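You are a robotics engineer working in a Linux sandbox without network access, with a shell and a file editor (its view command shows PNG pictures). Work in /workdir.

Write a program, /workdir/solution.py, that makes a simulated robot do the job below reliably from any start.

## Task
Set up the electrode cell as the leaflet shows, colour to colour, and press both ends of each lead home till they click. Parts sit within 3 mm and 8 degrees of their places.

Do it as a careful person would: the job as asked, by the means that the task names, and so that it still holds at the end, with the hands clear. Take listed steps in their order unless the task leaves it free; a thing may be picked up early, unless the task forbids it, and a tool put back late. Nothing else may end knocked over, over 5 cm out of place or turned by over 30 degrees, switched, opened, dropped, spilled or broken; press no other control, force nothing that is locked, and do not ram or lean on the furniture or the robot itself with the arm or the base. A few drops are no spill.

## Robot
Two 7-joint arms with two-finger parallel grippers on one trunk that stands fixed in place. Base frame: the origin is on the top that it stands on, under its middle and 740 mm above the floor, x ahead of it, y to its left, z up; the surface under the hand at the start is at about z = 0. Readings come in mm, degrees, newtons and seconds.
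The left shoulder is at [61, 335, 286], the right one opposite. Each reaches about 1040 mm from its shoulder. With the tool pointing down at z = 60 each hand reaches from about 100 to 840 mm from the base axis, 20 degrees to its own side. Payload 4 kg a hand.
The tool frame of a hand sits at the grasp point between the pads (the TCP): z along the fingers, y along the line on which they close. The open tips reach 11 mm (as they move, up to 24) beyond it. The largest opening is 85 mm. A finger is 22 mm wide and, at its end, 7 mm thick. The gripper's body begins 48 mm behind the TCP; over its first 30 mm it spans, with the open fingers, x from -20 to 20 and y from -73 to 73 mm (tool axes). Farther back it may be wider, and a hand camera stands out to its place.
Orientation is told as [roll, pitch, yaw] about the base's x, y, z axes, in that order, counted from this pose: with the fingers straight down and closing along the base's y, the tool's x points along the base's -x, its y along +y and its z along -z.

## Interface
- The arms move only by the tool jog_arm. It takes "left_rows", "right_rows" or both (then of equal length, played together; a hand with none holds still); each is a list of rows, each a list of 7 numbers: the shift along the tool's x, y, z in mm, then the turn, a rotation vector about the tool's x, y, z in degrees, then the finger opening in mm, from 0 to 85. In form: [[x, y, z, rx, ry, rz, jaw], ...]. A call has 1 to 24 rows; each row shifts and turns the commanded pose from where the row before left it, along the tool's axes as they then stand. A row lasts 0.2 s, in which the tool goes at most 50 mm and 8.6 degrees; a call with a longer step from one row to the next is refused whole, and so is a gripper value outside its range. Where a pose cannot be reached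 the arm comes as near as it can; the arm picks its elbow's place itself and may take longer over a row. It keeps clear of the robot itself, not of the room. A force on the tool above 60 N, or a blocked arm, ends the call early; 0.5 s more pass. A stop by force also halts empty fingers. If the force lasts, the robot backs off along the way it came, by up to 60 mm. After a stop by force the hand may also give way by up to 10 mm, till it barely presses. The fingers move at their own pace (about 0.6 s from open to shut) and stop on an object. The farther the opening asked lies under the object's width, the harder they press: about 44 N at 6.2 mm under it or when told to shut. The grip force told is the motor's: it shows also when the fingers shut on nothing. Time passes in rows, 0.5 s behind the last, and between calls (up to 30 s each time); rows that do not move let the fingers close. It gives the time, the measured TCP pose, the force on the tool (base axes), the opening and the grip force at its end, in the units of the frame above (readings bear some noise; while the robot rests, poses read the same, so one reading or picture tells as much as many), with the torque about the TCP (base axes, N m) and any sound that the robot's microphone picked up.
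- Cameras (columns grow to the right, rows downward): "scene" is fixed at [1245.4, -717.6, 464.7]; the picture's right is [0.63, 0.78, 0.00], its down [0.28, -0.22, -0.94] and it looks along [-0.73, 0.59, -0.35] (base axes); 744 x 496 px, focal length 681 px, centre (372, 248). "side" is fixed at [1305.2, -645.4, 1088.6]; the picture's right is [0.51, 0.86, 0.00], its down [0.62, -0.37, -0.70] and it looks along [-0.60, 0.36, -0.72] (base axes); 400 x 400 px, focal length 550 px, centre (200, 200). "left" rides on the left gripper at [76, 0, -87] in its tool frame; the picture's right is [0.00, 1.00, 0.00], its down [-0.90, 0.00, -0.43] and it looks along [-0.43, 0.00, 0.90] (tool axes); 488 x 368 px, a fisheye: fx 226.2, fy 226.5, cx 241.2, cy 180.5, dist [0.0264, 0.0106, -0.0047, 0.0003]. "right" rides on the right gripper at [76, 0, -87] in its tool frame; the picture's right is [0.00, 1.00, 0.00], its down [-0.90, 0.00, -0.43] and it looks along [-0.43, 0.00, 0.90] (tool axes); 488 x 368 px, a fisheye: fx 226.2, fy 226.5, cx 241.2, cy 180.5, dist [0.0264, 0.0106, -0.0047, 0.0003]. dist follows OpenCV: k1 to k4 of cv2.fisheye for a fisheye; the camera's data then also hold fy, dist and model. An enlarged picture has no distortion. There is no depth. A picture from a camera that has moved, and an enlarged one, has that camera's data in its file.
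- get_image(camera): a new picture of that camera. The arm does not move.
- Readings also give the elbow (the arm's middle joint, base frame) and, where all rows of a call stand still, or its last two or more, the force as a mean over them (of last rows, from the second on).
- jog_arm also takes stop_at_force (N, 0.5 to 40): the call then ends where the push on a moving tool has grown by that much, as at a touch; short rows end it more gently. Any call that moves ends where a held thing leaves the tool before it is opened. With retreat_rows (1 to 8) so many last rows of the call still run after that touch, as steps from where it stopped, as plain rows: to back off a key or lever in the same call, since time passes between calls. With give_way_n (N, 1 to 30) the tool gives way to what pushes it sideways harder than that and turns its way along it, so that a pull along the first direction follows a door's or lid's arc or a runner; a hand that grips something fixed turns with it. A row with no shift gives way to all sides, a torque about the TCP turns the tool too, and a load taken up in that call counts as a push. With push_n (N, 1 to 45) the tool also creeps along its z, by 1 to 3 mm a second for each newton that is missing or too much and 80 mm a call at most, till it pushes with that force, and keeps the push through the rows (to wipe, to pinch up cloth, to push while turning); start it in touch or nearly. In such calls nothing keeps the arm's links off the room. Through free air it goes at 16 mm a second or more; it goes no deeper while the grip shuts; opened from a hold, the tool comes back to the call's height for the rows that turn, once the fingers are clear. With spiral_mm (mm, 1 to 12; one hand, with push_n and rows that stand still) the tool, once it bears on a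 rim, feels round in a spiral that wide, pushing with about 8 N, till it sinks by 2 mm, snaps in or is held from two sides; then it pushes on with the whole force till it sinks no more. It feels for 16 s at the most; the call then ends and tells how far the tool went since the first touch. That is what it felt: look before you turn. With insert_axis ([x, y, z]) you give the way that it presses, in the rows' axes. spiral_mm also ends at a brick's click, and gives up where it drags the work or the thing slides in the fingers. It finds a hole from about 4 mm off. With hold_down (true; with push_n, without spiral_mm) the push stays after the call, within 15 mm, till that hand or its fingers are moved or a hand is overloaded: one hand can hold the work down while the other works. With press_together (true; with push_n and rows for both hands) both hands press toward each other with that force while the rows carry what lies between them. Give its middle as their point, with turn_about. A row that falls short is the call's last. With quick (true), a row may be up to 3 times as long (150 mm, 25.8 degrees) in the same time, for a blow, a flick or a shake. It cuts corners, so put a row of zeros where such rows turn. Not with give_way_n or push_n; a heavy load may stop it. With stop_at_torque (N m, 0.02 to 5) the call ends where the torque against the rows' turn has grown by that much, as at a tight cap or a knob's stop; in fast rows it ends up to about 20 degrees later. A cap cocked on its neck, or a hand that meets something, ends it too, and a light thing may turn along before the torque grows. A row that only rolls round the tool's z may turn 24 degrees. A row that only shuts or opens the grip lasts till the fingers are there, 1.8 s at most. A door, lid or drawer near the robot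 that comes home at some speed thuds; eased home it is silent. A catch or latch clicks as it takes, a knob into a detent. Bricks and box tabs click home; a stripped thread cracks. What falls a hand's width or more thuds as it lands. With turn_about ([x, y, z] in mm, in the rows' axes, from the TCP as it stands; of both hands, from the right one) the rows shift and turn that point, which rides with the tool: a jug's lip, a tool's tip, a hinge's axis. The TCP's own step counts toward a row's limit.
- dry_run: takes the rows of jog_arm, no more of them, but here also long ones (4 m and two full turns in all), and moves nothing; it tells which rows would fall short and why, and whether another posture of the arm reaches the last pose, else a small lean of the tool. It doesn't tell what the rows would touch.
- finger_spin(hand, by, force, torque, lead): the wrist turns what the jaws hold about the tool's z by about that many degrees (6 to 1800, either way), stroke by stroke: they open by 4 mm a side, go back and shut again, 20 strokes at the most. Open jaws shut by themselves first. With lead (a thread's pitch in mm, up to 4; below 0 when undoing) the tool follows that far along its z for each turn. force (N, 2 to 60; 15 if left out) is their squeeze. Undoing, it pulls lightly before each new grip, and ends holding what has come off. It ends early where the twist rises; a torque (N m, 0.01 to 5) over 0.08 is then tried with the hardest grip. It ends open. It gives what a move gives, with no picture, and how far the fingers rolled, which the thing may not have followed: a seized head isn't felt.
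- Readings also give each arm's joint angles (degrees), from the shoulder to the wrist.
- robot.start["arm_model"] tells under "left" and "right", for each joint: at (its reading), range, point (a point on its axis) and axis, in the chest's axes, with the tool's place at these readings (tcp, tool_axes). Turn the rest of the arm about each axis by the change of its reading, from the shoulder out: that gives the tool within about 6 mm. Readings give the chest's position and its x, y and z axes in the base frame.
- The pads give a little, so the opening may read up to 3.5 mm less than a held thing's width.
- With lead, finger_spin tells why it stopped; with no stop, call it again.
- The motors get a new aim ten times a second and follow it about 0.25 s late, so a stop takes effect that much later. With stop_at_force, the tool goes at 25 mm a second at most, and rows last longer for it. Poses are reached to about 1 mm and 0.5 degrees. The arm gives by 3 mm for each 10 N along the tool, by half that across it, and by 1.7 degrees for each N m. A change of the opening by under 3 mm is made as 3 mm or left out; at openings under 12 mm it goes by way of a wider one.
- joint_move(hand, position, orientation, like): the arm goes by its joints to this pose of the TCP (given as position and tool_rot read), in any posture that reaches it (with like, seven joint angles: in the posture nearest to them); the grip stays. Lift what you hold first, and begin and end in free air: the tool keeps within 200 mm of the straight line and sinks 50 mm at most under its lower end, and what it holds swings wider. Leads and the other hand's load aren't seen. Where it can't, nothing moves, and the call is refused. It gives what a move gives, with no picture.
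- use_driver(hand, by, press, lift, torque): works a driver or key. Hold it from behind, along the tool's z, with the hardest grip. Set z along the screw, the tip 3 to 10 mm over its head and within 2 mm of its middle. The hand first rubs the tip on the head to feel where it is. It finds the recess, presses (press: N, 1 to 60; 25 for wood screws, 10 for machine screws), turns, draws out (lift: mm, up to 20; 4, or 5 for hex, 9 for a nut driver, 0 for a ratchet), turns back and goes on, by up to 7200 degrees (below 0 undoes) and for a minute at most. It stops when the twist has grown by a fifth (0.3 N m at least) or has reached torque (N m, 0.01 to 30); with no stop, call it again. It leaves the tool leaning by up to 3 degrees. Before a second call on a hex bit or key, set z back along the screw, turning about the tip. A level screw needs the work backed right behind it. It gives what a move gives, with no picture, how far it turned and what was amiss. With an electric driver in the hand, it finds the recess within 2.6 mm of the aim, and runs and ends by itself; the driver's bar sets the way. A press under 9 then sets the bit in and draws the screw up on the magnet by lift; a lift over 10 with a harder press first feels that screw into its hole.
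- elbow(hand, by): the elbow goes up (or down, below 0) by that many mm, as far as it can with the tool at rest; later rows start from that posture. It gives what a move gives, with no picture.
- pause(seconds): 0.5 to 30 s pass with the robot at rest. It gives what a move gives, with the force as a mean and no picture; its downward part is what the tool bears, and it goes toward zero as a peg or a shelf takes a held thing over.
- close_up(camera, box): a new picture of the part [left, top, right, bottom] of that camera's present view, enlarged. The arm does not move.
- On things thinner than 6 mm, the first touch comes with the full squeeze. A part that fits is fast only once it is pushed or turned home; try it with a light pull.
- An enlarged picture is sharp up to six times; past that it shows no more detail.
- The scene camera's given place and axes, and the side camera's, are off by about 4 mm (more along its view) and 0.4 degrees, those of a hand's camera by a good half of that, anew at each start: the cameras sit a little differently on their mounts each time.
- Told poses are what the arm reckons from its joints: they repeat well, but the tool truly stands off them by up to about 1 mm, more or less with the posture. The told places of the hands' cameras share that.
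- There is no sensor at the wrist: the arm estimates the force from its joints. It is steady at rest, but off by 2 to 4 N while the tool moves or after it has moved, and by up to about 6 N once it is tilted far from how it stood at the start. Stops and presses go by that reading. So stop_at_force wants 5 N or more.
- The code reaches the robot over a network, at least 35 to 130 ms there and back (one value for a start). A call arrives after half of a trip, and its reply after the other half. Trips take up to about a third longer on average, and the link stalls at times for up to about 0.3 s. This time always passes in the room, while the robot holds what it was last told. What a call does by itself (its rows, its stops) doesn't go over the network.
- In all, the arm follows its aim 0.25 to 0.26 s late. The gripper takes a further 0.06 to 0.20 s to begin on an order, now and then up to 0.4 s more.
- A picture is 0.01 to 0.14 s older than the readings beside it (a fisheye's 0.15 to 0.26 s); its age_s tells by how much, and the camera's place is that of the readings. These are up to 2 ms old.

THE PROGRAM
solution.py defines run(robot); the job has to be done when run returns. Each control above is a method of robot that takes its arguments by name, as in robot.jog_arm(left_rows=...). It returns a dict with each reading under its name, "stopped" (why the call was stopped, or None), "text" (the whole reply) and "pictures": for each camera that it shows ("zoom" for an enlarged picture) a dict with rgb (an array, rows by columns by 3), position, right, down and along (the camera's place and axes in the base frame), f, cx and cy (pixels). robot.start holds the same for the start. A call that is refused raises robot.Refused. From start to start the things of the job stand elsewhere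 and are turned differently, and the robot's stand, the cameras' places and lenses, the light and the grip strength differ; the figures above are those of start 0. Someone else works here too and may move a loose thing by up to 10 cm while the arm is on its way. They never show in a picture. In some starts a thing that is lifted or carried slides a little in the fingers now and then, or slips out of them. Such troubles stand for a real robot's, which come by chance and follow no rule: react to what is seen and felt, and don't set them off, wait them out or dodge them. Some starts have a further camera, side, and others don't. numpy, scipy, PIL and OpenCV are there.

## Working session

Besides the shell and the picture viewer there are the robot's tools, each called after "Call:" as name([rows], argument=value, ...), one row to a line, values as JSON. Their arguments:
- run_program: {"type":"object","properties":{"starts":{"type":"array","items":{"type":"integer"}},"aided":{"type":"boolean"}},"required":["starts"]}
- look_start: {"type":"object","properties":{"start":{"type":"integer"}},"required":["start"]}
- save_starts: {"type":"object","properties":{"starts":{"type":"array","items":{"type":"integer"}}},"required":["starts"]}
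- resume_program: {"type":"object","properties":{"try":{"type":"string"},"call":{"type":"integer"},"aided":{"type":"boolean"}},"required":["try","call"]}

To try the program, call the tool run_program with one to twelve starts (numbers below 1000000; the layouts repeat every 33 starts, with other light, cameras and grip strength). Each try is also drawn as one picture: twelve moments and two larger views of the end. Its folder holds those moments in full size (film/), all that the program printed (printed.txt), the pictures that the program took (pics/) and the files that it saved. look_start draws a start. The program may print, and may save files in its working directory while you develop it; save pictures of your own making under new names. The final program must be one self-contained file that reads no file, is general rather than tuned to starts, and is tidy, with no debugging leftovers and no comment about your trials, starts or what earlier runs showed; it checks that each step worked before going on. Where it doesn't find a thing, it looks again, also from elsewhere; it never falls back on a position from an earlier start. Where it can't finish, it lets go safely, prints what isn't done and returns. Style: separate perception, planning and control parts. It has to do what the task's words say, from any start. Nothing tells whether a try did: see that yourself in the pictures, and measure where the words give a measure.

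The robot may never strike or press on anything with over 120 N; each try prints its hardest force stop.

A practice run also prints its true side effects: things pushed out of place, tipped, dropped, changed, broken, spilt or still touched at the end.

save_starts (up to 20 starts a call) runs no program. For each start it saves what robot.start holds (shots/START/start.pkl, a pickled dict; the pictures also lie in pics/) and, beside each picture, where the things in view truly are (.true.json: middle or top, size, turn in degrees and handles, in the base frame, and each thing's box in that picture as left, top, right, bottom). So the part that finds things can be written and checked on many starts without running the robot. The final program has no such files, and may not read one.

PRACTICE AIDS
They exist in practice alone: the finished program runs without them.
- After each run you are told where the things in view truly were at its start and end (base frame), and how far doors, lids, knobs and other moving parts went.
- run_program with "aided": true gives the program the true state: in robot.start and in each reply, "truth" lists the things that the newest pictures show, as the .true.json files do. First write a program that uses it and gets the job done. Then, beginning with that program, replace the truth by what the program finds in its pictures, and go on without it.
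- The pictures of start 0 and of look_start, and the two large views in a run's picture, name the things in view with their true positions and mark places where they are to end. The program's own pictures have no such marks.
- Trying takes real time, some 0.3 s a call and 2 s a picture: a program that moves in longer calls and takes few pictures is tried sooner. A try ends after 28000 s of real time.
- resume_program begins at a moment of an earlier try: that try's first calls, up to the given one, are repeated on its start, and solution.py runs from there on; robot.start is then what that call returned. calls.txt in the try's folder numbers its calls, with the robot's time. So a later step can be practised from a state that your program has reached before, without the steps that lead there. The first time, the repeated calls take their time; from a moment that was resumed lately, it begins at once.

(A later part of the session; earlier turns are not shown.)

```bash
cd /workdir; cat src/g_observer.py src/h_worker.py
```

```text
class Observer:
    """Takes a hand's camera where it is needed, and keeps the scene up to date."""

    TILES = ((520, 140), (180, 140), (860, 140), (700, -110))       # ahead, and toward the open side
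    FINE = (3.0, 2.2, 1.6, 1.2, 1.0)

    def __init__(self, hand, scene):
        self.hand, self.scene, self.views = hand, scene, []

    def stand_over(self, target, distance, steepness, **wishes):
        hand, world = self.hand, self.scene.obstacles()
        for scale in (1.0, 1.35, 1.8):
            for tool, posture in plan_view(hand.arm, world, hand.joints, target, distance * scale, steepness, **wishes):
                if hand.travel(world, [tool], posture, self.scene.cruise()):
                    return
        raise Trouble("there is no place to look from")

    def look(self, target, radius, distance=200.0, steepness=(75, 90, 60, 45), **wishes):
        self.stand_over(target, distance, steepness, **wishes)
        return self.hand.picture(target, radius)

    def survey(self, steepness=(90, 75, 60)):
        """Pictures of the whole table."""
        views = []
        for x, y in self.TILES:
            target = np.array([x, y * self.scene.open_side, 0.0])
            self.stand_over(target, 520, steepness, spare=340)
            if not self.scene.poses and not views:
                self.hand.balance_colours()
            views.append(self.hand.picture(target, 290))
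        return views

    def calibrate(self):
        """Learn the camera's true place by rolling the hand over the ring."""
        hand, world, series = self.hand, self.scene.obstacles(), []
        ring = self.scene.poses["potentiostat"] @ pose(RING + 11 * Z)
        model = [(corners - RING - 11 * Z, look) for corners, look in KINDS["potentiostat"].model[:2]]
        hand.grip(30)
        for height in (250, 95):
            tools = pose(origin(ring) + height * Z, DOWN @ turn(Z, np.arange(0, 360, 15)))
            postures, cost = hand.arm.best_postures(tools[:, None], world)
            cost += 3 * abs(postures[:, 6])
            if cost.min() < np.inf and hand.travel(world, [tools[cost.argmin()]], postures[cost.argmin()]):
                sightings = []
                for roll in (-110, 0, 110):
                    hand.go(tools[cost.argmin()] @ spin(Z, roll))
                    T, share = fit(model, [hand.picture(origin(ring), 50)], ring, (5, 5, 5, 0.3, 0.3, 0.01), (8, 6, 4, *self.FINE))
                    sightings += [(hand.pose, origin(T))] * int(share > 0.4)
                series.append(sightings)
        hand.correction = calibrate(series, ring[2, 3])

    def sketch(self, names, views, area=TABLE):
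        """Note roughly where these things are."""
        for name in names:
            self.scene.poses.pop(name, None)
        for name in names:
            for T in self.candidates(name, views, area)[:1]:
                self.scene.note(name, T)

    def candidates(self, name, views, area=TABLE):
        """Where the views may show a thing, best first, but not where another is known to be."""
        rivals = [middle(other, T) for other, T in self.scene.poses.items()
                  if other != name and (other in self.scene.seated or "electrode" in other or other in ("potentiostat", "lid"))
                  and name != "holder"]
        return [T for T, share in self.scene.search(name, views, area)
                if share > 0.6 * KINDS[name].enough and all(norm(middle(name, T) - rival) > 14 for rival in rivals)]

    def inspect(self, name, T, sides=1):
        """Look closely where a thing may be, from so many sides if it doesn't show. If it is there,
        measure its pose from two sides and note it."""
        kind, seen = self.scene.kinds[name], []
        distance, spare = max(200.0, 2.6 * kind.size), min(kind.size + 5, 60)
        for _ in range(sides + 1):
            target = middle(name, T)
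            views = [self.look(target, kind.size + 25, distance, avoid=seen, spare=spare)]
            found = [one for one in self.scene.search(name, views, around(target, kind.size + 30), 3) if one[1] > 0.8 * kind.enough]
            if found:
                T = found[0][0]
                if norm(middle(name, T) - target) < 20:
                    break
            else:
                seen.append(views[0].eye - target)
                if len(seen) == sides:
                    return False
        views.append(self.look(middle(name, T), kind.size + 20, distance, (65, 80, 50), avoid=[views[0].eye - target], spare=spare))
        T, share = fit(kind.model, views, T, self.freedom(name, T), (5.0, 4.0, *self.FINE))
        if sort_of(name) == "connector":
            T, margin = find_tail(T, name.split()[0], views)
            twin = self.scene.search(name.replace("connector", "plug"), views[:1], around(origin(T), 20), 1)
            if margin < 0.08 or any(rival > max(share, 0.5) for _, rival in twin):
                return False
        if share < kind.enough:
            return False
        self.scene.note(name, T)
        self.views = views
        return True

    @staticmethod
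    def freedom(name, T):
        """How far a rough pose may be off: what stands keeps its height and stays upright."""
        return (3, 3, 3, 8, 8, 8) if abs(T[2, 2]) < 0.99 else (3, 3, 0.7, 0.2, 0.2, 4)

    def clues(self, name):
        """Where a thing may be, and from how many sides to look there: where it was last seen, then
        round there, then all over the table."""
        scene = self.scene
        if name in scene.poses:
            last = scene.poses[name]
            yield last, 1
            scene.lose(name, origin(last))
        if name in scene.hints:
            place = scene.hints.pop(name)
            nearby = self.look(place, 190, 380, (90, 75, 60), spare=150)
            yield from zip(self.candidates(name, [nearby], around(place, 220)), (2, 1, 1))
        for steepness in ((90, 75, 60), (60, 75, 45)):
            yield from zip(self.candidates(name, self.survey(steepness)), (3, 2, 1, 1))

    def locate(self, name):
        for T, sides in self.clues(name):
            try:
                if self.inspect(name, T, sides):
                    return
            except Trouble:
                pass
        raise Trouble(f"the {name} isn't found")

    def refine(self, name, model=None, target=None, radius=None):
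        """Correct a thing's pose by a picture from where the hand is; tells whether it shows there."""
        kind, T = self.scene.kinds[name], self.scene.poses[name]
        view = self.hand.picture(middle(name, T) if target is None else target, radius or kind.size + 10)
        spread = (1.5, 1.5, 0.3, 0.3, 0.3, 2)
        T, share = fit(model or kind.model, [view], T, spread, self.FINE)
        if share > 0.6 * kind.enough:
            self.scene.note(name, T)
        return share > 0.6 * kind.enough

    def refine_seat(self, name):
        """Correct where a part's seat is, by what shows of it beyond the held part."""
        sort, host = sort_of(name), SEATS[name][0]
        mouth = carry(self.scene.seat(name), HANDLING[sort].mouth * Z)
        if sort == "plug":
            return self.refine(host, FRONT, mouth, 60)
        if sort == "connector":
            return self.refine(host)
        if sort == "electrode":
            return self.refine(host, None, mouth, 45)
        return False

    def find_sockets(self):
        """Correct the potentiostat's pose by a look at its front."""
        T, seen = self.scene.poses["potentiostat"], []
        target = carry(T, [SOCKETS["red"], -60, 48])
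        for _ in range(3):
            view = self.look(target, 95, 250, (45, 60), toward=Z - 1.5 * axis(T, 1), avoid=seen, spare=60)
            guesses = T @ pose(block([0], [-5, 5, 15], [0]))
            found, share = best_fit(FRONT, [view], guesses, (5, 5, 0.3, 0.05, 0.05, 3), 8)
            if share > 0.35:
                return self.scene.note("potentiostat", found)
            seen.append(view.eye - target)
        raise Trouble("the sockets aren't found")

    def look_into_glass(self):
        """Note where the glass in the ring is, and the magnet in it; tells which of them are there."""
        scene, seat = self.scene, self.scene.seat("glass")
        view = self.look(origin(seat), 48, 200, (90, 80), spare=80)
        glass, share = fit(GLASS_FLOOR, [view], seat, (1, 1, 1, 0.1, 0.1, 0.01), self.FINE)
        if share < 0.3 or gap(glass, seat)[0] > 4:
            return []
        scene.note("glass", pose(origin(glass) * [1, 1, 0] + seat[2, 3] * Z, seat[:3, :3]))
        guesses = scene.seat("magnet") @ pose(block([-10, 0, 10], [-10, 0, 10], [0]))
        magnet, share = best_fit(MAGNET_IN_GLASS, [view], guesses, (5, 5, 0.1, 0.01, 0.01, 0.01), 7)
        if share < 0.7:
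            return ["glass"]
        scene.note("magnet", magnet)
        return ["glass", "magnet"]

    def check(self, name):
        """Look, from several sides if need be, whether a part is in its seat, and note its pose if so."""
        if name in ("glass", "magnet"):
            return name in self.look_into_glass()
        kind, seat, sort, seen = KINDS[name], self.scene.seat(name), sort_of(name), []
        target, model = middle(name, seat), kind.model[:2] if sort == "plug" else kind.model
        spread, leeway = ((3, 3, 1, 3, 3, 0.01), 8) if sort == "connector" else ((1.5, 1.5, 1.5, 2, 2, 2), 3.5)
        for _ in range(3):
            view = self.look(target, kind.size + 15, 200, (60, 75, 45), avoid=seen, spare=min(kind.size, 40))
            T, share = fit(model, [view], seat, spread, (5.0, 4.0, *self.FINE), seat[:3, :3])
            if share > kind.enough and gap(T, seat)[0] < leeway and gap(T, seat)[1] < 8:
                self.scene.note(name, T)
                return True
            seen.append(view.eye - target)
        return False

    def in_hand(self, name, held):
        """How a part lies in the tool frame, as it is seen between the fingers."""
        kind, tool = KINDS[name], self.hand.pose
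        view = self.hand.picture(middle(name, tool @ held), kind.size + 10)
        T, share = fit(kind.model, [view], tool @ held, (1.5, 0.5, 0.7, 0.4, 2, 1), self.FINE, tool[:3, :3])
        return invert(tool) @ T, share


class Helper:
    """The other hand. It waits out of the way, and holds the potentiostat while a plug is pushed in."""

    def __init__(self, hand, working_hand, scene):
        self.hand, self.working_hand, self.scene = hand, working_hand, scene

    def world(self, without=()):
        self.scene.other_arm = self.working_hand.solids()
        return self.scene.obstacles(without)

    def park(self):
        hand, world = self.hand, self.world()
        tools = pose([300, -270 * self.scene.open_side, 500], DOWN @ turn(Z, np.arange(0, 360, 30.0)))
        postures, cost = hand.arm.best_postures(tools[:, None], world)
        cost += squeeze(world.room(tools, hand_spheres(85)) - 20) + abs(postures - hand.joints).max(-1)
        try:
            any(hand.travel(world, [tools[i]], postures[i], self.scene.cruise()) for i in cheapest(cost)[:4])
        finally:
            self.scene.other_arm = hand.solids()

    @contextmanager
    def holding(self, advance):
        """Bear down on the potentiostat, clear of the working hand as that goes on by the advance."""
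        hand, scene = self.hand, self.scene
        try:
            hand.grip(0)
            room = self.world(["potentiostat"])
            room.solids += placed(pose(advance), scene.other_arm)
            places = carry(scene.poses["potentiostat"], block([30, 70, 110], [15, 40], [84]))
            for tool, posture in plan_touch(hand.arm, room, places):
                if hand.travel(self.world(), [backed(tool, 30), tool], posture, scene.cruise()):
                    if not hand.feel(backed(tool, -6), 2.5):
                        hand.hold_down(25)
                    break
            yield
        finally:
            hand.go(backed(hand.aim, 40), 15)
            self.park()


class Worker:
    """Takes parts and puts them where they belong."""

    def __init__(self, hand, helper, scene, observer):
        self.hand, self.helper, self.scene, self.observer = hand, helper, scene, observer
        self.held = None                # the part's pose in the tool frame
        self.source = None              # the plan to put it back where it came from

    def travel(self, stations, posture):
        if not self.hand.travel(self.scene.obstacles(), stations, posture, self.scene.cruise()):
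            raise Trouble("the hand finds no way")

    def take(self, name, plan):
        """Grip a part and lift it clear."""
        hand, scene, how = self.hand, self.scene, HANDLING[sort_of(name)]
        expected = scene.poses[name]
        tool = expected @ plan.grasp
        hand.grip(plan.gape)
        self.travel([backed(tool, HOVER), tool], plan.pick_posture)
        if not self.observer.refine(name):
            raise Trouble(f"the {name} isn't where it was")
        tool = shifted(tool, (origin(scene.poses[name]) - origin(expected)) * [1, 1, 0])
        try:
            hand.feel(hand.line_up(tool, axis(tool, 2), (36, 20)))
            if gap(hand.pose, tool)[0] > 2.5:
                raise Trouble(f"the fingers don't get round the {name}")
            hand.grip(how.hold)
            if not how.width - 3.5 < hand.opening < how.width + 1.5 + plan.gape - how.gape:
                raise Trouble(f"the fingers don't hold the {name}")
        except Trouble:
            scene.misses.append(tool)
            hand.grip(plan.gape)
            hand.go(backed(tool, HOVER), 10)
            raise
        self.source = plan._replace(goal=scene.poses[name], place_posture=plan.pick_posture)
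        self.held = centred(name, invert(hand.pose) @ scene.poses.pop(name))
        hand.load = load_spheres(name, self.held)
        scene.unrack(name)
        hand.go(shifted(hand.aim, 10 * Z), 5)
        hand.go(shifted(hand.aim, how.lift * Z), 20)
        self.check_grip(name)

    def holds(self, name):
        """Whether the part is in the fingers; if it has slipped out, it is taken to lie below them."""
        how = HANDLING[sort_of(name)]
        if self.held is not None and self.hand.opening < (how.width + how.hold) / 2 - 0.5:
            self.scene.lose(name, origin(self.hand.pose @ self.held))
            self.held = self.hand.load = None
        return self.held is not None

    def check_grip(self, name):
        if not self.holds(name):
            raise Trouble(f"the {name} has slipped out")

    def let_go(self, name, opening):
        hand = self.hand
        self.scene.poses[name] = hand.pose @ self.held
        hand.grip(opening)
        self.held = hand.load = None
        if name == "magnet":
            hand.rest()
            hand.grip(12)
        hand.go(backed(hand.aim, 20), 7)
        hand.go(backed(hand.aim, 30))

    def put_down(self, name, plan):
        """Carry the held part to a free spot and leave it there."""
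        hand, lift = self.hand, HANDLING[sort_of(name)].lift
        tool = plan.goal @ invert(self.held)
        self.travel([shifted(tool, (lift + 10) * Z), tool], plan.place_posture)
        self.check_grip(name)
        hand.feel(shifted(hand.line_up(tool, -Z, (lift + 4, lift)), -1.5 * Z), 2)
        hand.ease(-Z)
        self.let_go(name, hand.opening + 12)

    def insert(self, name, plan):
        """Carry the held part to its seat, put it in and let go. Tells whether it clicked."""
        hand, scene, how = self.hand, self.scene, HANDLING[sort_of(name)]
        host = SEATS[name][0]
        in_host, way = invert(scene.poses[host]) @ plan.goal, -axis(plan.goal, 2)
        tool, stroke = plan.goal @ invert(self.held), way * (how.entry + STANDOFF)
        self.travel([shifted(tool, -stroke), tool], plan.place_posture)
        self.check_grip(name)
        self.held, _ = self.observer.in_hand(name, self.held)
        self.observer.refine_seat(name)
        tool, clicks = scene.poses[host] @ in_host @ invert(self.held), hand.link.clicks
        with self.helper.holding(stroke) if sort_of(name) == "plug" else nullcontext():
            try:
                self.push_in(name, tool, way)
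            except Trouble:
                hand.go(shifted(tool, -stroke), 5)
                raise
            self.let_go(name, how.leave)
        return hand.link.clicks > clicks

    def push_in(self, name, tool, way):
        """Take the tool along the way to the pose at which the held part is in its seat."""
        hand, how, sort = self.hand, HANDLING[sort_of(name)], sort_of(name)
        home = hand.line_up(tool, way, (how.entry + 9, how.entry + 3))
        idle, clicks = hand.force, hand.link.clicks
        hand.feel(shifted(home, 4 * way * (sort != "magnet")), 2)
        if origin(tool - hand.pose) @ way > how.catch + 2 and sort != "magnet":
            hand.seek(way)
        if origin(tool - hand.pose) @ way > how.catch + 2.5:
            raise Trouble(f"the {name} doesn't go in")
        if how.catch and hand.link.clicks == clicks and not hand.press(way, idle, 32, 12) and sort == "plug":
            raise Trouble(f"the {name} doesn't click")
        if sort != "magnet":
            hand.ease(way)

    def press_home(self, name):
        """Press on a connector's top with closed fingertips; tells whether it clicked."""
        hand, scene, top = self.hand, self.scene, carry(self.scene.poses[name], 10.5 * Z)
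        hand.grip(0)
        for tool, posture in plan_touch(hand.arm, scene.obstacles([name, SEATS[name][0]]), top[None])[:1]:
            self.travel([shifted(tool, 30 * Z), tool], posture)
            home = hand.line_up(tool, -Z, (20, 12))
            idle, clicks = hand.force, hand.link.clicks
            if not hand.feel(shifted(home, -6 * Z), 2) and hand.link.clicks == clicks:
                hand.press(-Z, idle, 35, 8)
            hand.go(shifted(tool, 30 * Z), 10)
            return hand.link.clicks > clicks
        return False

    def nudge_magnet(self):
        """Drag the magnet toward the middle of the glass."""
        hand = self.hand
        (start, end), posture = plan_nudge(hand.arm, self.scene)
        hand.grip(STRADDLE)
        self.travel([backed(start, HOVER), start], posture)
        hand.feel(shifted(hand.line_up(start, -Z, (52, 46)), -4 * Z), 2)
        if abs(hand.pose[2, 3] - start[2, 3]) < 3:
            for _ in range(4):
                rest = origin(end - hand.pose) * [1, 1, 0]
                if norm(rest) > 0.5:
                    hand.go(shifted(hand.aim, rest), 2)
        hand.go(shifted(hand.aim, 8 * Z), 4)
        hand.go(backed(start, HOVER), 15)
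```

```bash
cd /workdir; cat src/i_job.py dev/dbg.py; cat dev/hi.sh dev/lo.sh dev/ov.py dev/l.py dev/ed.py dev/mk.sh dev/t8.py
```

```text
# ======================================================================================
# The job
# ======================================================================================

class Job:
    ATTEMPTS = 5

    def __init__(self, robot):
        link = Link(robot)
        open_side = np.sign(robot.start["pictures"]["scene"]["position"][1])
        self.hand, other_hand = (Hand(link, name) for name in ("left", "right")[::int(open_side)])
        self.scene = Scene(open_side)
        self.observer = Observer(self.hand, self.scene)
        self.helper = Helper(other_hand, self.hand, self.scene)
        self.worker = Worker(self.hand, self.helper, self.scene, self.observer)

    def prepare(self):
        """Take the other arm out of the way and get to know the table."""
        scene, observer = self.scene, self.observer
        for hand in (self.helper.hand, self.hand):
            hand.go(hand.arm.raised(hand.aim, 380))
        self.helper.park()
        tiles = observer.survey()
        scene.note("leaflet", find_leaflet(tiles, scene.open_side)[0])
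        observer.sketch(["potentiostat", "holder", "lid", "glass", "magnet"], tiles)
        observer.locate("potentiostat")
        observer.calibrate()
        observer.locate("potentiostat")
        observer.locate("holder")

    def fetch(self, name, plan):
        self.worker.take(name, plan)
        self.worker.put_down(name, plan)

    def pick(self, name):
        """Take a part so that it can be put in; one that lies awkwardly is first fetched to a better spot."""
        scene, arm = self.scene, self.hand.arm
        for fetched in range(3):
            if name not in [f"{colour} electrode" for colour in scene.racked]:
                self.observer.locate(name)
            plan = plan_install(arm, scene, name)
            detour = plan_fetch(arm, scene, name) if plan.cost > 7 and fetched < 2 else Plan()
            if not detour.cost < plan.cost - 2:
                break
            self.fetch(name, detour)
        if plan.cost == np.inf:
            raise Trouble(f"the hand can't get at the {name}")
        self.worker.take(name, plan)
        return plan

    def put_in(self, name, plan):
        """Put the held part in; tells whether it clicked."""
        for tries_left in (2, 1, 0):
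            try:
                return self.worker.insert(name, plan)
            except Trouble:
                if not tries_left or not self.worker.holds(name):
                    raise

    def centre_magnet(self):
        for _ in range(8):
            if gap(self.scene.poses["magnet"], self.scene.seat("magnet"))[0] < 1.9:
                return
            self.worker.nudge_magnet()
            if not self.observer.check("magnet"):
                break
        raise Trouble("the magnet doesn't get to the middle of the glass")

    def attempt(self, name):
        """One try at bringing a part to its seat."""
        scene, observer, sort = self.scene, self.observer, sort_of(name)
        clicked = self.put_in(name, self.pick(name))
        if not observer.check(name):
            raise Trouble(f"the {name} isn't in its seat")
        if sort == "connector" and not clicked and not self.worker.press_home(name):
            raise Trouble(f"the {name} doesn't click")
        if sort == "magnet":
            self.centre_magnet()
        scene.seated.add(name)

    def install(self, name):
        """Bring a part to its seat, trying again after each trouble."""
        for attempt in range(1, self.ATTEMPTS + 1):
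            try:
                if attempt > 1 and self.scene.racked and sort_of(name) == "electrode":
                    self.observer.locate("holder")
                return self.attempt(name)
            except Trouble:
                if attempt == self.ATTEMPTS:
                    raise
                if self.worker.holds(name):
                    self.worker.put_down(name, self.worker.source)

    def plug_in(self):
        """Put the plugs in, first those that lie under the sockets, where another would cover them."""
        scene, plugs = self.scene, [f"{colour} plug" for colour in LEADS]
        self.observer.sketch(plugs, self.observer.survey())
        for name in plugs:
            self.observer.locate(name)

        def leeway(name, covers):
            return min([norm(origin(scene.poses[name] - scene.seat(cover))[:2]) for cover in covers if cover != name], default=0)

        while plugs:
            name = min(plugs, key=lambda plug: leeway(plug, plugs))
            plugs.remove(name)
            for other in plugs:
                detour = plan_fetch(self.hand.arm, scene, other) if leeway(other, [name]) < 50 else Plan()
                if detour.cost < np.inf:
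                    self.fetch(other, detour)
            self.observer.find_sockets()
            self.install(name)

    def do(self):
        self.prepare()
        for name in SEATS:
            if sort_of(name) != "plug":
                self.install(name)
        self.plug_in()


def run(robot):
    Job(robot).do()


# ---- dev harness ----
import pickle, builtins, time, os, functools, traceback
np.set_printoptions(precision=1,suppress=True,linewidth=200)
def log(*a):
    with open('log.txt','a') as f: builtins.print(*a,file=f)
TAG=['']; COUNT=[0]; TRUTH={}; CLOCK=[0]
_call=Link.call
def call(self,control,**kw):
    try: r=_call(self,control,**kw)
    except Trouble as e:
        log('  REFUSED',e); raise
    COUNT[0]+=1; CLOCK[0]=r.get('clock',CLOCK[0])
    for t in r.get('truth',[]) or []: TRUTH[t['name']]=dict(t,n=COUNT[0])
    extra=[x[:150] for x in r['text'].split('\n') if x and not x.startswith(('left_','right_','chest','clock','right joints','left joints'))] if control not in('get_image','close_up') else []
    h=kw.get('hand') or ('left' if 'left_rows' in kw else 'right')
    if control in('jog_arm','joint_move'):
        opts={k:(np.round(v,2).tolist() if k=='insert_axis' else v) for k,v in kw.items() if k not in('left_rows','right_rows','hand','position','orientation','like')}
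        log(f"  #{COUNT[0]} t{r['clock']} {control[:5]} {h[0]}{len(kw.get(h+'_rows',[]))}",r[h+'_position'],np.round(r[h+'_tool_rot']).astype(int).tolist(),'F',r[h+'_force'],'o',r[h+'_opening'],opts or '',extra or '')
    return r
Link.call=call
_view=Hand.view
def view(self,picture):
    v=_view(self,picture)
    n=f"v{COUNT[0]:04d}_{TAG[0].replace(' ','-')}"
    os.makedirs('v',exist_ok=True)
    pic={k:x for k,x in picture.items() if k!='rgb'}; pic['png']=cv2.imencode('.png',picture['rgb'][...,::-1],[cv2.IMWRITE_PNG_COMPRESSION,1])[1]
    pickle.dump(dict(pic=pic,hand=self.name,tool=self.pose,opening=self.opening,correction=self.correction,cast=self.cast,truth=dict(TRUTH),clock=CLOCK[0],
        poses=dict(SCENE[0].poses) if SCENE else {},seated=set(SCENE[0].seated) if SCENE else set(),held=getattr(WORKER[0],'held',None) if WORKER else None),open('v/'+n+'.pkl','wb'))
    return v
Hand.view=view
SCENE=[]; WORKER=[]
_ji=Job.__init__
def ji(self,robot):
    _ji(self,robot); SCENE.append(self.scene); WORKER.append(self.worker)
    for t in robot.start.get('truth',[]): TRUTH[t['name']]=dict(t,n=0)
Job.__init__=ji
TN={'holder':'electrode holder','glass':'glass cell','magnet':'stirring magnet','lid':'cell lid','yellow electrode':'yellow gas tube'}
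def tr(name):
    t=TRUTH.get(TN.get(name,name))
    return f"true#{t['n']} {np.array(t['centre']).astype(int).tolist()} y{t['yaw']:.0f} t{t['tilt']}" if t else ''
def fmt(x):
    if isinstance(x,np.ndarray) and x.shape!=(4,4): return ''
    if isinstance(x,Plan): return f"Plan({x.cost:.1f})" if x.grasp is None else f"Plan({x.cost:.1f} tilt {np.degrees(np.arctan2(x.grasp[2,0],-x.grasp[2,2])):.0f} G{origin(x.grasp)} to {fmt(x.goal)})"
    if isinstance(x,np.ndarray) and x.shape==(4,4): return f"{origin(x)}z{np.round(axis(x,2),2).tolist()}y{np.degrees(np.arctan2(x[1,0],x[0,0])):.1f}"
    if isinstance(x,(float,np.floating)): return f"{x:.2f}"
    if isinstance(x,list): return f'[{len(x)}]'
    if isinstance(x,tuple): return ' '.join(map(fmt,x))
    return str(x)[:60]
DEPTH=[0]
def trace(owner,fn,tag=True,pose_=True,pre=False):
    f=getattr(owner,fn) if owner else globals()[fn]
    def g(*a,**k):
        name=next((x for x in a if isinstance(x,str)),''); old=TAG[0]; P=SCENE[0].poses if SCENE else {}; was=P.get(name)
        if tag: TAG[0]=f"{fn}-{name}"
        if pre: log('>'+' '*DEPTH[0]+f"#{COUNT[0]} {fn} {name} ...")
        DEPTH[0]+=1; t=time.process_time()
        try: r=f(*a,**k)
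        except Trouble as e:
            log('>'+' '*(DEPTH[0]-1)+f"#{COUNT[0]} {fn} {name} TROUBLE {e}",tr(name)); raise
        finally: DEPTH[0]-=1; TAG[0]=old
        now=P.get(name); t=time.process_time()-t
        log('>'+' '*DEPTH[0]+f"#{COUNT[0]} {fn} {name}",'' if r is None else '= '+fmt(r),*([fmt(now),f"d{origin(now)-origin(was)}" if was is not None and now is not was else '',tr(name)] if pose_ and now is not None else []),f'cpu{t:.0f}' if t>3 else '')
        return r
    setattr(owner,fn,g) if owner else globals().__setitem__(fn,g)
for fn in('inspect','refine','in_hand','survey','calibrate','check','find_sockets'):
    if hasattr(Observer,fn): trace(Observer,fn)
for fn in('take','insert','let_go','put_down','nudge_magnet','press_home'):
    if hasattr(Worker,fn): trace(Worker,fn,pose_=fn=='let_go')
for fn in('install','fetch'):
    if hasattr(Job,fn): trace(Job,fn,pose_=False)
trace(Helper,'park',False,False); trace(Hand,'hold_down',False,False)
for fn in('plan_install','plan_fetch','plan_nudge','find_leaflet'):
    if fn in globals(): trace(None,fn,False,False)
_sk=Observer.sketch
def sk(self,names,*a,**k):
    _sk(self,names,*a,**k)
    for n in names: log('> sketch',n,fmt(self.scene.poses.get(n)),tr(n))
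Observer.sketch=sk
_fit=fit
def fit(*a,**k):
    r=_fit(*a,**k)
    if traceback.extract_stack(limit=2)[0].name not in('best_fit','<genexpr>','<listcomp>','calibrate'): log(f'>      share {r[1]:.2f}')
    return r
_lu=Hand.line_up
def lu(self,goal,way,d):
    a=_lu(self,goal,way,d); e=origin(self.pose-goal); log('>     line_up miss',e-way*(e@way),f'{gap(self.pose,goal)[1]:.1f}deg lag',origin(a-goal)); GOAL[0]=goal; return a
Hand.line_up=lu
GOAL=[None]; CURVE=[]
_pr=Hand.press
def pr(self,way,idle,*a):
    g=self.go; cur=[]
    def note(): F=self.force-idle; cur.append(f"{origin(GOAL[0]-self.pose)@way:.1f}:{-F@way:.0f}/{norm(F-way*(F@way)):.0f}"+('!' if 'heard' in self.link.reply['text'] else ''))
    def go(*a,**k): r=g(*a,**k); note(); return r
    note(); self.go=go
    try: r=_pr(self,way,idle,*a)
    finally: del self.go
    log('>     press',r,' '.join(cur)); return r
Hand.press=pr
_sk2=Hand.seek
def sk2(self,way):
    a=self.pose; _sk2(self,way); log(f'>     seek from {origin(GOAL[0]-a)@way:.1f} to {origin(GOAL[0]-self.pose)@way:.1f}',origin(self.pose-a))
Hand.seek=sk2
_cal=calibrate
def calibrate(series,h):
    c=_cal(series,h); log('> calib',origin(c@CAMERA)-origin(CAMERA),np.round(rotvec(c[:3,:3]),2).tolist(),*[np.array([carry(t@c@invert(t),s) for t,s in S]).round(1).tolist() for S in series]); return c
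_tv=Hand.travel
def tv(self,world,stations,posture,cruise=0.0):
    r=_tv(self,world,stations,posture,cruise)
    if not r:
        log('>     no route',self.name,origin(self.aim),origin(stations[0]))
        pickle.dump(dict(solids=world.solids,sp=self.spheres(),start=self.aim,q=self.joints,st=stations,po=posture,cruise=cruise,hand=self.name),open(f'v/route{COUNT[0]}.pk','wb'))
    return r
Hand.travel=tv
_run=run
def run(robot):
    try: _run(robot)
    except Exception as e: log('> EXC',traceback.format_exc()[-900:]); builtins.print('EXC',repr(e))
    log('> end cpu',round(time.process_time()),'clock',CLOCK[0])
#!/bin/bash
# hi.sh run-number start [grep pattern]
r=$(ls -d /workdir/runs/*$1_start$2); grep '^>' $r/log.txt | grep -E "${3:-.}" | cut -c2-${W:-210}
#!/bin/bash
# lo.sh run start first last
r=$(ls -d /workdir/runs/*$1_start$2); awk -v a=$3 -v b=$4 '{if(match($0,/#[0-9]+/)){n=substr($0,RSTART+1,RLENGTH-1)+0} if(n>=a&&n<=b)print}' $r/log.txt | sed -e "s/'stop_at_force'/saf/; s/the force on the tool changed by as much as was asked; the.*backed//; s/jog_a //; s/stopped in row/STOP/" | cut -c1-${W:-230}
# ov.py cols scale run:tag,tag ... : pictures with the believed models drawn in
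exec(open('/workdir/dev/l.py').read())
def overlay(f,draw=True):
    v=loadv(f); d=raw(f); im=v.rgb.copy(); P=dict(d['poses']); nm=v.name.split('-',1)[1].replace('-',' ') if '-' in v.name else ''
    if d.get('held') is not None and draw:
        miss=[n for n in SEATS if n not in P and n not in d['seated']]
        n=nm if nm in miss else miss[0] if miss else None
        if n: show(v,KINDS[n].model,d['tool']@d['held'],im,(255,0,255),60)
    for n,T in P.items():
        if draw and n!='leaflet' and v.shows(carry(T,KINDS[n].model[0][0])).any(): show(v,KINDS[n].model,T,im,(0,255,255),60 if KINDS[n].size<50 else 200)
    return cv2.resize(im,None,fx=480/max(im.shape),fy=480/max(im.shape),interpolation=cv2.INTER_AREA),f.split('start')[1].split('/')[0]+' '+v.name
def files(specs):
    F=[]
    for a in specs:
        r,tags=a.split(':'); r=r.replace('_','_start')
        for t in tags.split(','): F+=sorted(glob.glob(f'/workdir/runs/*{r}/v/v*{t}*.pkl'))
    return F
if __name__=='__main__':
    R=[overlay(f,not os.environ.get('RAW')) for f in files(sys.argv[3:])]
    tile([r[0] for r in R],int(sys.argv[1]),float(sys.argv[2]),names=[r[1] for r in R])
exec(open('/workdir/dev/lib.py').read().split("if __name__")[0])
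np.set_printoptions(precision=2,suppress=True,linewidth=200)
RUNS=[f'019_start{i}' for i in(0,2,3,7,9,11,12,14)]+[f'018_start{i}' for i in(1,10,17)]
def sub(f,a,b,n=1):
    f='/workdir/'+f; s=open(f).read(); assert s.count(a)>=1,(f,a); assert n==0 or s.count(a)==n,(f,a,s.count(a)); open(f,'w').write(s.replace(a,b))
def between(f,a,b,new):
    f='/workdir/'+f; s=open(f).read(); i=s.index(a); j=s.index(b,i+1) if b else len(s); open(f,'w').write(s[:i]+new+s[j:])
#!/bin/bash
cd /workdir; cat "$@" > solution.py
exec(open('/workdir/dev/l.py').read())
import json
def things(i):
    d={}
    for f in glob.glob(f'/workdir/shots/{i}/**/*.true.json',recursive=True):
        j=json.load(open(f)); j=j if isinstance(j,list) else j.get('things',j)
        for t in j: d[t['name']]=t
    return d
def tp(t): return pose([*t['centre'][:2],0],turn(Z,t['yaw']))
def scene_of(i,rng):
    st=pickle.load(open(f'/workdir/shots/{i}/start.pkl','rb')); tr=things(i); side=np.sign(st['pictures']['scene']['position'][1])
    arm=Arm(st['arm_model']['right' if side<0 else 'left'],pose(st['chest position'],np.array(st['chest axes']).T))
    S=Scene(side)
    for n,m in{'potentiostat':'potentiostat','leaflet':'leaflet','holder':'electrode holder','glass':'glass cell','magnet':'stirring magnet','lid':'cell lid'}.items():
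        if m in tr: S.poses[n]=tp(tr[m])@pose([0,-12*(n=='lid'),0])
    if 'leaflet' not in S.poses: S.poses['leaflet']=pose([600,-side*190,0],turn(Z,90+90*side))
    for c,x in RACK.items():
        if 'holder' in S.poses: S.poses[c+' electrode']=S.poses['holder']@pose([x,0,68])
    for c in LEADS:
        for e,r in(('connector',7.5),('plug',6)):
            if f'{c} {e}' in tr:
                t=tr[f'{c} {e}']; f=rng.choice([-1,1])
                S.poses[f'{c} {e}']=tp(t)@pose([-3.5*(e=='connector'),0,r],turn(X,90*f))
    return S,arm
if __name__=='__main__':
  rng=np.random.default_rng(0)
  for i in range(20):
    S,arm=scene_of(i,rng); print(f'{i:2d}',origin(S.poses['potentiostat'])[:2].astype(int),end=' '); t=time.time()
    for n,(host,_) in SEATS.items():
        how=HANDLING[sort_of(n)]
        if n in S.poses:
            p=plan_install(arm,S,n)
            if p.cost>7:
                f=plan_fetch(arm,S,n); print(f'<{p.cost:.0f}>{f.cost:.1f}',end=' ')
                if f.cost<p.cost-2: S.poses[n]=f.goal; p=plan_install(arm,S,n)
        else: p=0
        if 'ele' not in n or p and p.cost>5: print(n.split()[0][0]*(' ' in n)+sort_of(n)[:2],'?' if p==0 else f'NO{origin(S.poses[n])[:2].astype(int)}' if p.cost==np.inf else f"{p.cost:.1f}/{np.degrees(np.arctan2(p.grasp[2,0],-p.grasp[2,2])):.0f}",end=' ')
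        S.poses[n]=p.goal if p and p.cost<np.inf and n!='magnet' else S.seat(n)
    print(f'{time.time()-t:.0f}s')
```

```bash
cd /workdir; ls runs | tail -12; ls runs/025_start11 runs/025_start11/film; W=170 dev/hi.sh 025 11 | tail -150 | grep -v share
```

```text
021_start0
022_start0
023_start0
023_start11
023_start12
024_start0
024_start11
024_start12
024_start33
025_start0
025_start11
025_start12
runs/025_start11:
calls.txt
film
film.png
log.txt
pics
printed.txt
solution.py
v

runs/025_start11/film:
00_0s.png
01_47s.png
02_84s.png
03_140s.png
04_199s.png
05_279s.png
06_387s.png
07_533s.png
08_697s.png
09_861s.png
10_1007s.png
11_1126s.png
  #393 let_go blue connector  [634.  104.4 147. ]z[-0.0, -0.01, 1.0]y123.8  true#393 [628, 108, 148] y148 t4 
 #393 insert blue connector = True 
 #396 check blue connector = True [632.  105.9 147.2]z[-0.06, -0.02, 1.0]y178.9 d[-2.   1.4  0.2] true#396 [628, 108, 148] y148 t4 
#396 install blue connector  cpu5
 #408 survey  = [4] 
 #414 inspect green connector = True [347.  327.    6.6]z[-0.18, -0.98, 0.02]y-10.9  true#414 [349, 326, 7] y-10 t90 
 #414 plan_install green connector = Plan(6.2 tilt 45 G[-8.8 17.6  5.2] to [660.7 130.6 148.1]z[-0.0, -0.01, 1.0]y-30.9) 
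  #418 refine green connector = True [347.4 327.6   6.7]z[-0.19, -0.98, 0.02]y-11.3 d[0.4 0.6 0.1] true#418 [349, 326, 7] y-10 t90 
     line_up miss [ 0.9 -0.1  0. ] 0.2deg lag [ 0.5  1.5 -1.2]
 #424 take green connector  
  #427 in_hand green connector = [10.2  0.5 16.8]z[0.7, 0.0, -0.72]y-69.8 0.57 
  #429 refine green electrode = False [660.8 130.8 123.6]z[-0.0, -0.01, 1.0]y179.1  true#429 [660, 132, 106] y160 t0 
     line_up miss [-0.1  0.1  0. ] 0.3deg lag [ 0.4 -0.3 -0.8]
     press True 5.1:3/1 5.2:5/1 5.0:6/1 4.4:6/1 3.5:6/1 3.2:7/1 2.8:7/1 2.4:8/1 2.5:9/0 2.2:10/1 1.8:11/1 1.6:11/1 1.3:12/1 -2.3:9/1!
  #450 let_go green connector  [660.6 130.9 145.8]z[-0.0, -0.01, 1.0]y-31.0  true#450 [663, 133, 148] y-9 t1 
 #450 insert green connector = True 
 #453 check green connector = True [661.1 133.5 147.6]z[-0.02, 0.04, 1.0]y179.1 d[0.5 2.6 1.8] true#453 [663, 133, 148] y-9 t1 
#453 install green connector  cpu6
 #465 survey  = [4] 
 #471 inspect red connector = True [622.6 227.2   6.7]z[-0.16, 0.99, -0.01]y-170.9  true#471 [618, 227, 7] y-170 t90 
 #471 plan_install red connector = Plan(4.8 tilt 60 G[ 3.5 20.8 -2.3] to [634.1 130.5 148.2]z[0.0, 0.01, 1.0]y54.1) 
  #476 refine red connector = True [623.1 226.6   6.8]z[-0.16, 0.99, -0.01]y-170.9 d[ 0.5 -0.6  0.1] true#476 [618, 227, 7] y-170 t90 
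     line_up miss [-0.2 -0.2  0.1] 0.2deg lag [ 0.4 -0.5  0. ]
 #482 take red connector  
  #486 in_hand red connector = [12.2 -0.7 16.8]z[0.86, -0.01, -0.51]y-95.1 0.58 
  #488 refine red electrode = True [634.3 132.6 123.7]z[0.0, 0.01, 1.0]y179.1 d[ 0.2  2.4 -0. ] true#488 [634, 132, 106] y130 t0 
     line_up miss [-0.4 -0.2  0. ] 0.2deg lag [0.3 0.1 1.1]
     press True 5.1:2/2 5.3:3/3 5.1:3/3 4.7:5/2 3.4:5/1 3.0:6/2 3.0:7/1 2.3:8/2 1.9:9/1 1.9:10/1 1.5:12/2 0.9:13/2 0.8:13/3 -2.7:10/2!
  #509 let_go red connector  [634.5 132.9 145.9]z[-0.0, 0.01, 1.0]y53.9  true#509 [636, 135, 148] y40 t2 
 #509 insert red connector = True 
 #512 check red connector = True [634.3 133.6 148. ]z[0.0, 0.04, 1.0]y179.1 d[-0.2  0.7  2.2] true#512 [636, 135, 148] y40 t2 
#512 install red connector  cpu4
#524 survey  = [4] 
 sketch blue plug [329.   31.7   6. ]z[0.75, 0.66, -0.0]y-69.7 true#524 [328, 31, 6] y-52 t90
 sketch green plug [468.1 259.    6.1]z[0.38, -0.92, 0.01]y-130.3 true#524 [465, 261, 6] y23 t90
 sketch red plug [426.5 205.9   6. ]z[-0.71, 0.71, -0.0]y-109.4 true#524 [429, 201, 6] y-135 t90
#530 inspect blue plug = True [330.7  32.4   6.3]z[0.79, 0.61, 0.03]y-2.8 d[1.8 0.7 0.3] true#530 [328, 31, 6] y-52 t90 
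#536 inspect green plug = True [467.4 259.2   6. ]z[0.38, -0.93, 0.02]y6.1 d[-0.7  0.3 -0.1] true#536 [465, 261, 6] y23 t90 
#542 inspect red plug = True [428.3 202.7   5.4]z[-0.7, 0.72, 0.02]y171.1 d[ 1.7 -3.2 -0.6] true#542 [429, 201, 6] y-135 t90 
#545 find_sockets   
 #551 inspect red plug = True [428.5 202.8   4.8]z[-0.7, 0.72, 0.02]y-168.8 d[ 0.3  0.1 -0.5] true#551 [429, 201, 6] y-135 t90 
 #551 plan_install red plug = Plan(4.0 tilt -90 G[-20.4   0.7  13. ] to [501.  192.9  47.9]z[0.01, 1.0, 0.0]y177.5) 
  #555 refine red plug = True [428.7 203.    4.9]z[-0.7, 0.71, 0.02]y-168.4 d[0.2 0.2 0. ] true#555 [429, 201, 6] y-135 t90 
     line_up miss [0.  0.2 0. ] 0.4deg lag [1.  0.2 0.1]
 #561 take red plug  
  #564 in_hand red plug = [12.1 -0.  21.8]z[-1.0, -0.0, -0.0]y96.3 0.60 
  #566 refine potentiostat = False [570.4 118.   -0.1]z[0.0, -0.0, 1.0]y179.5  true#561 [570, 118, 56] y180 t0 
  #571 hold_down   
     line_up miss [-0.3  0.   0.7] 0.2deg lag [ 1.1 -0.3  0. ]
     seek from 6.2 to 1.6 [-0.4 -4.5 -2.8]
     press True 1.6:6/8 1.5:7/8 1.5:9/8 1.4:9/6 1.4:11/6 1.3:12/6 1.2:14/5 1.2:14/5 0.4:16/5 0.3:17/4 -0.8:17/3 -1.2:18/3 -2.2:19/3 -2.3:20/3 -3.5:19/4 -3.6:20/4 -3.8:22
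  #600 let_go red plug  [501.1 180.5  43.7]z[0.0, 1.0, 0.01]y22.8  true#600 [500, 189, 48] y-177 t91 
  #602 park   
 #602 insert red plug = True 
 #605 check red plug = True [501.5 192.5  48.3]z[0.0, 1.0, 0.0]y179.8 d[ 0.4 12.   4.5] true#605 [500, 189, 48] y-178 t91 
#605 install red plug  
#608 find_sockets   
 #614 inspect green plug = True [470.5 260.8   5.5]z[0.44, -0.9, 0.03]y-33.7 d[ 3.   1.6 -0.5] true#614 [468, 263, 6] y27 t90 
 #614 plan_install green plug = Plan(4.6 tilt 90 G[-20.4   0.3  13. ] to [543.7 192.1  48. ]z[0.01, 1.0, -0.0]y-178.3) 
  #618 refine green plug = True [470.3 261.1   5.5]z[0.43, -0.9, 0.03]y-34.2 d[-0.1  0.3  0. ] true#618 [468, 263, 6] y27 t90 
     line_up miss [-0.1 -0.6  0. ] 0.3deg lag [ 1.4 -0.6 -0.5]
 #624 take green plug  
  #628 in_hand green plug = [-13.7   0.   20.3]z[1.0, -0.0, 0.01]y-126.2 0.50 
  #630 refine potentiostat = False [571.1 117.6  -0. ]z[0.0, 0.0, 1.0]y179.6  true#630 [570, 118, 56] y-180 t0 
  #634 hold_down   
     line_up miss [ 0.3 -0.  -0.4] 0.3deg lag [ 1.5 -0.4  1.3]
     seek from 11.2 to 5.1 [ 0.4 -6.1 -3.7]
     press False 5.1:7/2 5.0:8/3 5.0:9/2 4.9:11/2 4.7:12/3 4.4:12/3 4.1:14/4 3.7:15/5 2.8:15/6 1.7:14/5 -0.8:13/5 -3.0:11/4 -5.0:11/4 -6.3:10/3 -8.1:10/3
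  #656 park   
 #656 insert green plug TROUBLE the green plug doesn't click true#656 [543, 226, 61] y-119 t148
  #659 in_hand green plug = [-13.4   0.1  20.3]z[1.0, 0.0, 0.01]y-129.4 0.29 
  #661 refine potentiostat = False [571.1 117.6  -0. ]z[0.0, 0.0, 1.0]y179.6  true#661 [570, 118, 56] y-180 t0 
  #665 hold_down   
     line_up miss [ 0.1 -0.  -0.4] 0.3deg lag [-0.   0.3 -0.1]
     press False -3.1:2/2 -3.8:2/2 -4.5:2/2 -6.0:2/2 -7.7:2/2 -7.5:2/3 -8.5:3/2 -8.5:4/2 -8.6:6/2 -8.6:6/2 -8.9:8/3 -9.5:8/3 -10.3:8/3 -11.1:9/4 -12.0:9/4 -13.2:8/4 -14.
  #694 park   
 #694 insert green plug TROUBLE the green plug doesn't click true#694 [543, 234, 62] y-118 t157
  #697 in_hand green plug = [-13.3   0.1  20.3]z[1.0, -0.01, 0.01]y-133.7 0.38 
  #699 refine potentiostat = False [571.1 117.6  -0. ]z[0.0, 0.0, 1.0]y179.6  true#699 [570, 118, 56] y-180 t0 
  #703 hold_down   
     line_up miss [-0.1  0.  -0. ] 0.2deg lag [-0.2 -0.8 -1.2]
     press False -4.4:-0/1 -6.1:-1/1 -6.0:-1/1 -7.8:-0/1 -9.3:-0/0 -9.0:-0/0 -10.6:-0/1 -12.1:-0/0 -11.9:-0/0 -13.3:-0/0 -13.6:2/1 -13.6:3/0 -13.6:4/1 -13.7:6/1 -13.7:7/
  #732 park   
 #732 insert green plug TROUBLE the green plug doesn't click true#732 [543, 233, 61] y-118 t157
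     line_up miss [-0.3  0.1  0. ] 0.3deg lag [-0.2 -0.8 -0.1]
  #741 let_go green plug  [470.1 261.   14.8]z[0.43, -0.9, 0.03]y-29.0  true#741 [495, 208, 9] y29 t74 
 #741 put_down green plug  
 #744 inspect green plug = False [470.1 261.   14.8]z[0.43, -0.9, 0.03]y-29.0  true#744 [495, 208, 9] y29 t74 
 #753 inspect green plug = False 
 #756 inspect green plug = False 
 #768 survey  = [4] 
 #774 inspect green plug = True [498.  206.1   9.5]z[0.63, -0.73, 0.26]y-56.8  true#774 [495, 208, 9] y29 t74 
 #774 plan_install green plug = Plan(inf) 
 #774 plan_fetch green plug = Plan(1.4 tilt 73 G[-20.5   0.7   2.9] to [582.5 312.6   6. ]z[0.63, -0.73, 0.26]y-56.8) 
   #778 refine green plug = False [498.  206.1   9.5]z[0.63, -0.73, 0.26]y-56.8  true#778 [495, 208, 9] y29 t74 
  #778 take green plug TROUBLE the green plug isn't where it was true#778 [495, 208, 9] y29 t74
 #778 fetch green plug TROUBLE the green plug isn't where it was true#778 [495, 208, 9] y29 t74
 #784 inspect green plug = True [498.  206.1   9. ]z[0.63, -0.73, 0.26]y-54.1 d[ 0.1 -0.  -0.5] true#784 [495, 208, 9] y29 t74 
 #784 plan_install green plug = Plan(inf) 
 #784 plan_fetch green plug = Plan(1.4 tilt 73 G[-20.5   1.    2.9] to [582.5 312.6   6. ]z[0.63, -0.73, 0.26]y-54.1) 
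   #788 refine green plug = False [498.  206.1   9. ]z[0.63, -0.73, 0.26]y-54.1  true#788 [495, 208, 9] y29 t74 
  #788 take green plug TROUBLE the green plug isn't where it was true#788 [495, 208, 9] y29 t74
 #788 fetch green plug TROUBLE the green plug isn't where it was true#788 [495, 208, 9] y29 t74
 #794 inspect green plug = True [497.9 206.2   8.7]z[0.63, -0.75, 0.2]y-42.1 d[-0.1  0.1 -0.2] true#794 [495, 208, 9] y29 t74 
 #794 plan_install green plug = Plan(inf) 
 #794 plan_fetch green plug = Plan(1.4 tilt 88 G[-22.6   3.4  -0.3] to [582.5 312.6   6. ]z[0.63, -0.75, 0.2]y-42.1) 
   #798 refine green plug = True [498.2 206.2   8.7]z[0.64, -0.74, 0.2]y-41.5 d[0.3 0.  0. ] true#798 [495, 208, 9] y29 t74 
     line_up miss [-0.3  0.  -0. ] 0.3deg lag [0.9 1.2 0.3]
  #804 take green plug  
     no route left [496.7 211.9  77.7] [581.2 318.3  64. ]
  #805 put_down green plug TROUBLE the hand finds no way true#805 [496, 207, 52] y12 t94
 #805 fetch green plug TROUBLE the hand finds no way true#805 [496, 207, 52] y12 t94
 #806 put_down green plug TROUBLE the arm was stopped on its way true#806 [539, 223, 6] y83 t90
#806 install green plug TROUBLE the arm was stopped on its way true#806 [539, 223, 6] y83 t90
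 EXC         ~^^^^^^^^
 end cpu 59 clock 1126.3
```

View /workdir/runs/025_start11/film/08_697s.png

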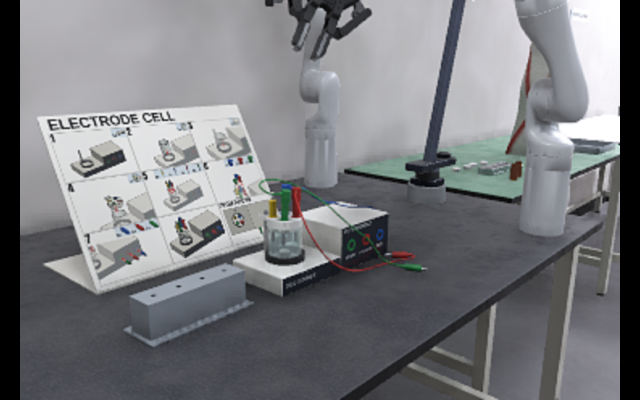

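```bash
cd /workdir; python dev/ov.py 4 1.0 025_11:0524,0564,0566,0605,0608,0628,0630,0659; ls runs/025_start11/v | sed -n '60,120p' | tr '\n' ' '
```

```text
v0311_in_hand-green-electrode.pkl v0313_refine-lid.pkl v0324_check-green-electrode.pkl v0327_survey-.pkl v0330_survey-.pkl v0333_survey-.pkl v0336_survey-.pkl v0339_inspect-blue-connector.pkl v0342_inspect-blue-connector.pkl v0345_inspect-blue-connector.pkl v0348_inspect-blue-connector.pkl v0351_inspect-blue-connector.pkl v0354_inspect-blue-connector.pkl v0357_inspect-blue-connector.pkl v0361_refine-blue-connector.pkl v0371_in_hand-blue-connector.pkl v0373_refine-blue-electrode.pkl v0396_check-blue-connector.pkl v0399_survey-.pkl v0402_survey-.pkl v0405_survey-.pkl v0408_survey-.pkl v0411_inspect-green-connector.pkl v0414_inspect-green-connector.pkl v0418_refine-green-connector.pkl v0427_in_hand-green-connector.pkl v0429_refine-green-electrode.pkl v0453_check-green-connector.pkl v0456_survey-.pkl v0459_survey-.pkl v0462_survey-.pkl v0465_survey-.pkl v0468_inspect-red-connector.pkl v0471_inspect-red-connector.pkl v0476_refine-red-connector.pkl v0486_in_hand-red-connector.pkl v0488_refine-red-electrode.pkl v0512_check-red-connector.pkl v0515_survey-.pkl v0518_survey-.pkl v0521_survey-.pkl v0524_survey-.pkl v0527_inspect-blue-plug.pkl v0530_inspect-blue-plug.pkl v0533_inspect-green-plug.pkl v0536_inspect-green-plug.pkl v0539_inspect-red-plug.pkl v0542_inspect-red-plug.pkl v0545_find_sockets-.pkl v0548_inspect-red-plug.pkl v0551_inspect-red-plug.pkl v0555_refine-red-plug.pkl v0564_in_hand-red-plug.pkl v0566_refine-potentiostat.pkl v0605_check-red-plug.pkl v0608_find_sockets-.pkl v0611_inspect-green-plug.pkl v0614_inspect-green-plug.pkl v0618_refine-green-plug.pkl v0628_in_hand-green-plug.pkl v0630_refine-potentiostat.pkl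 
```

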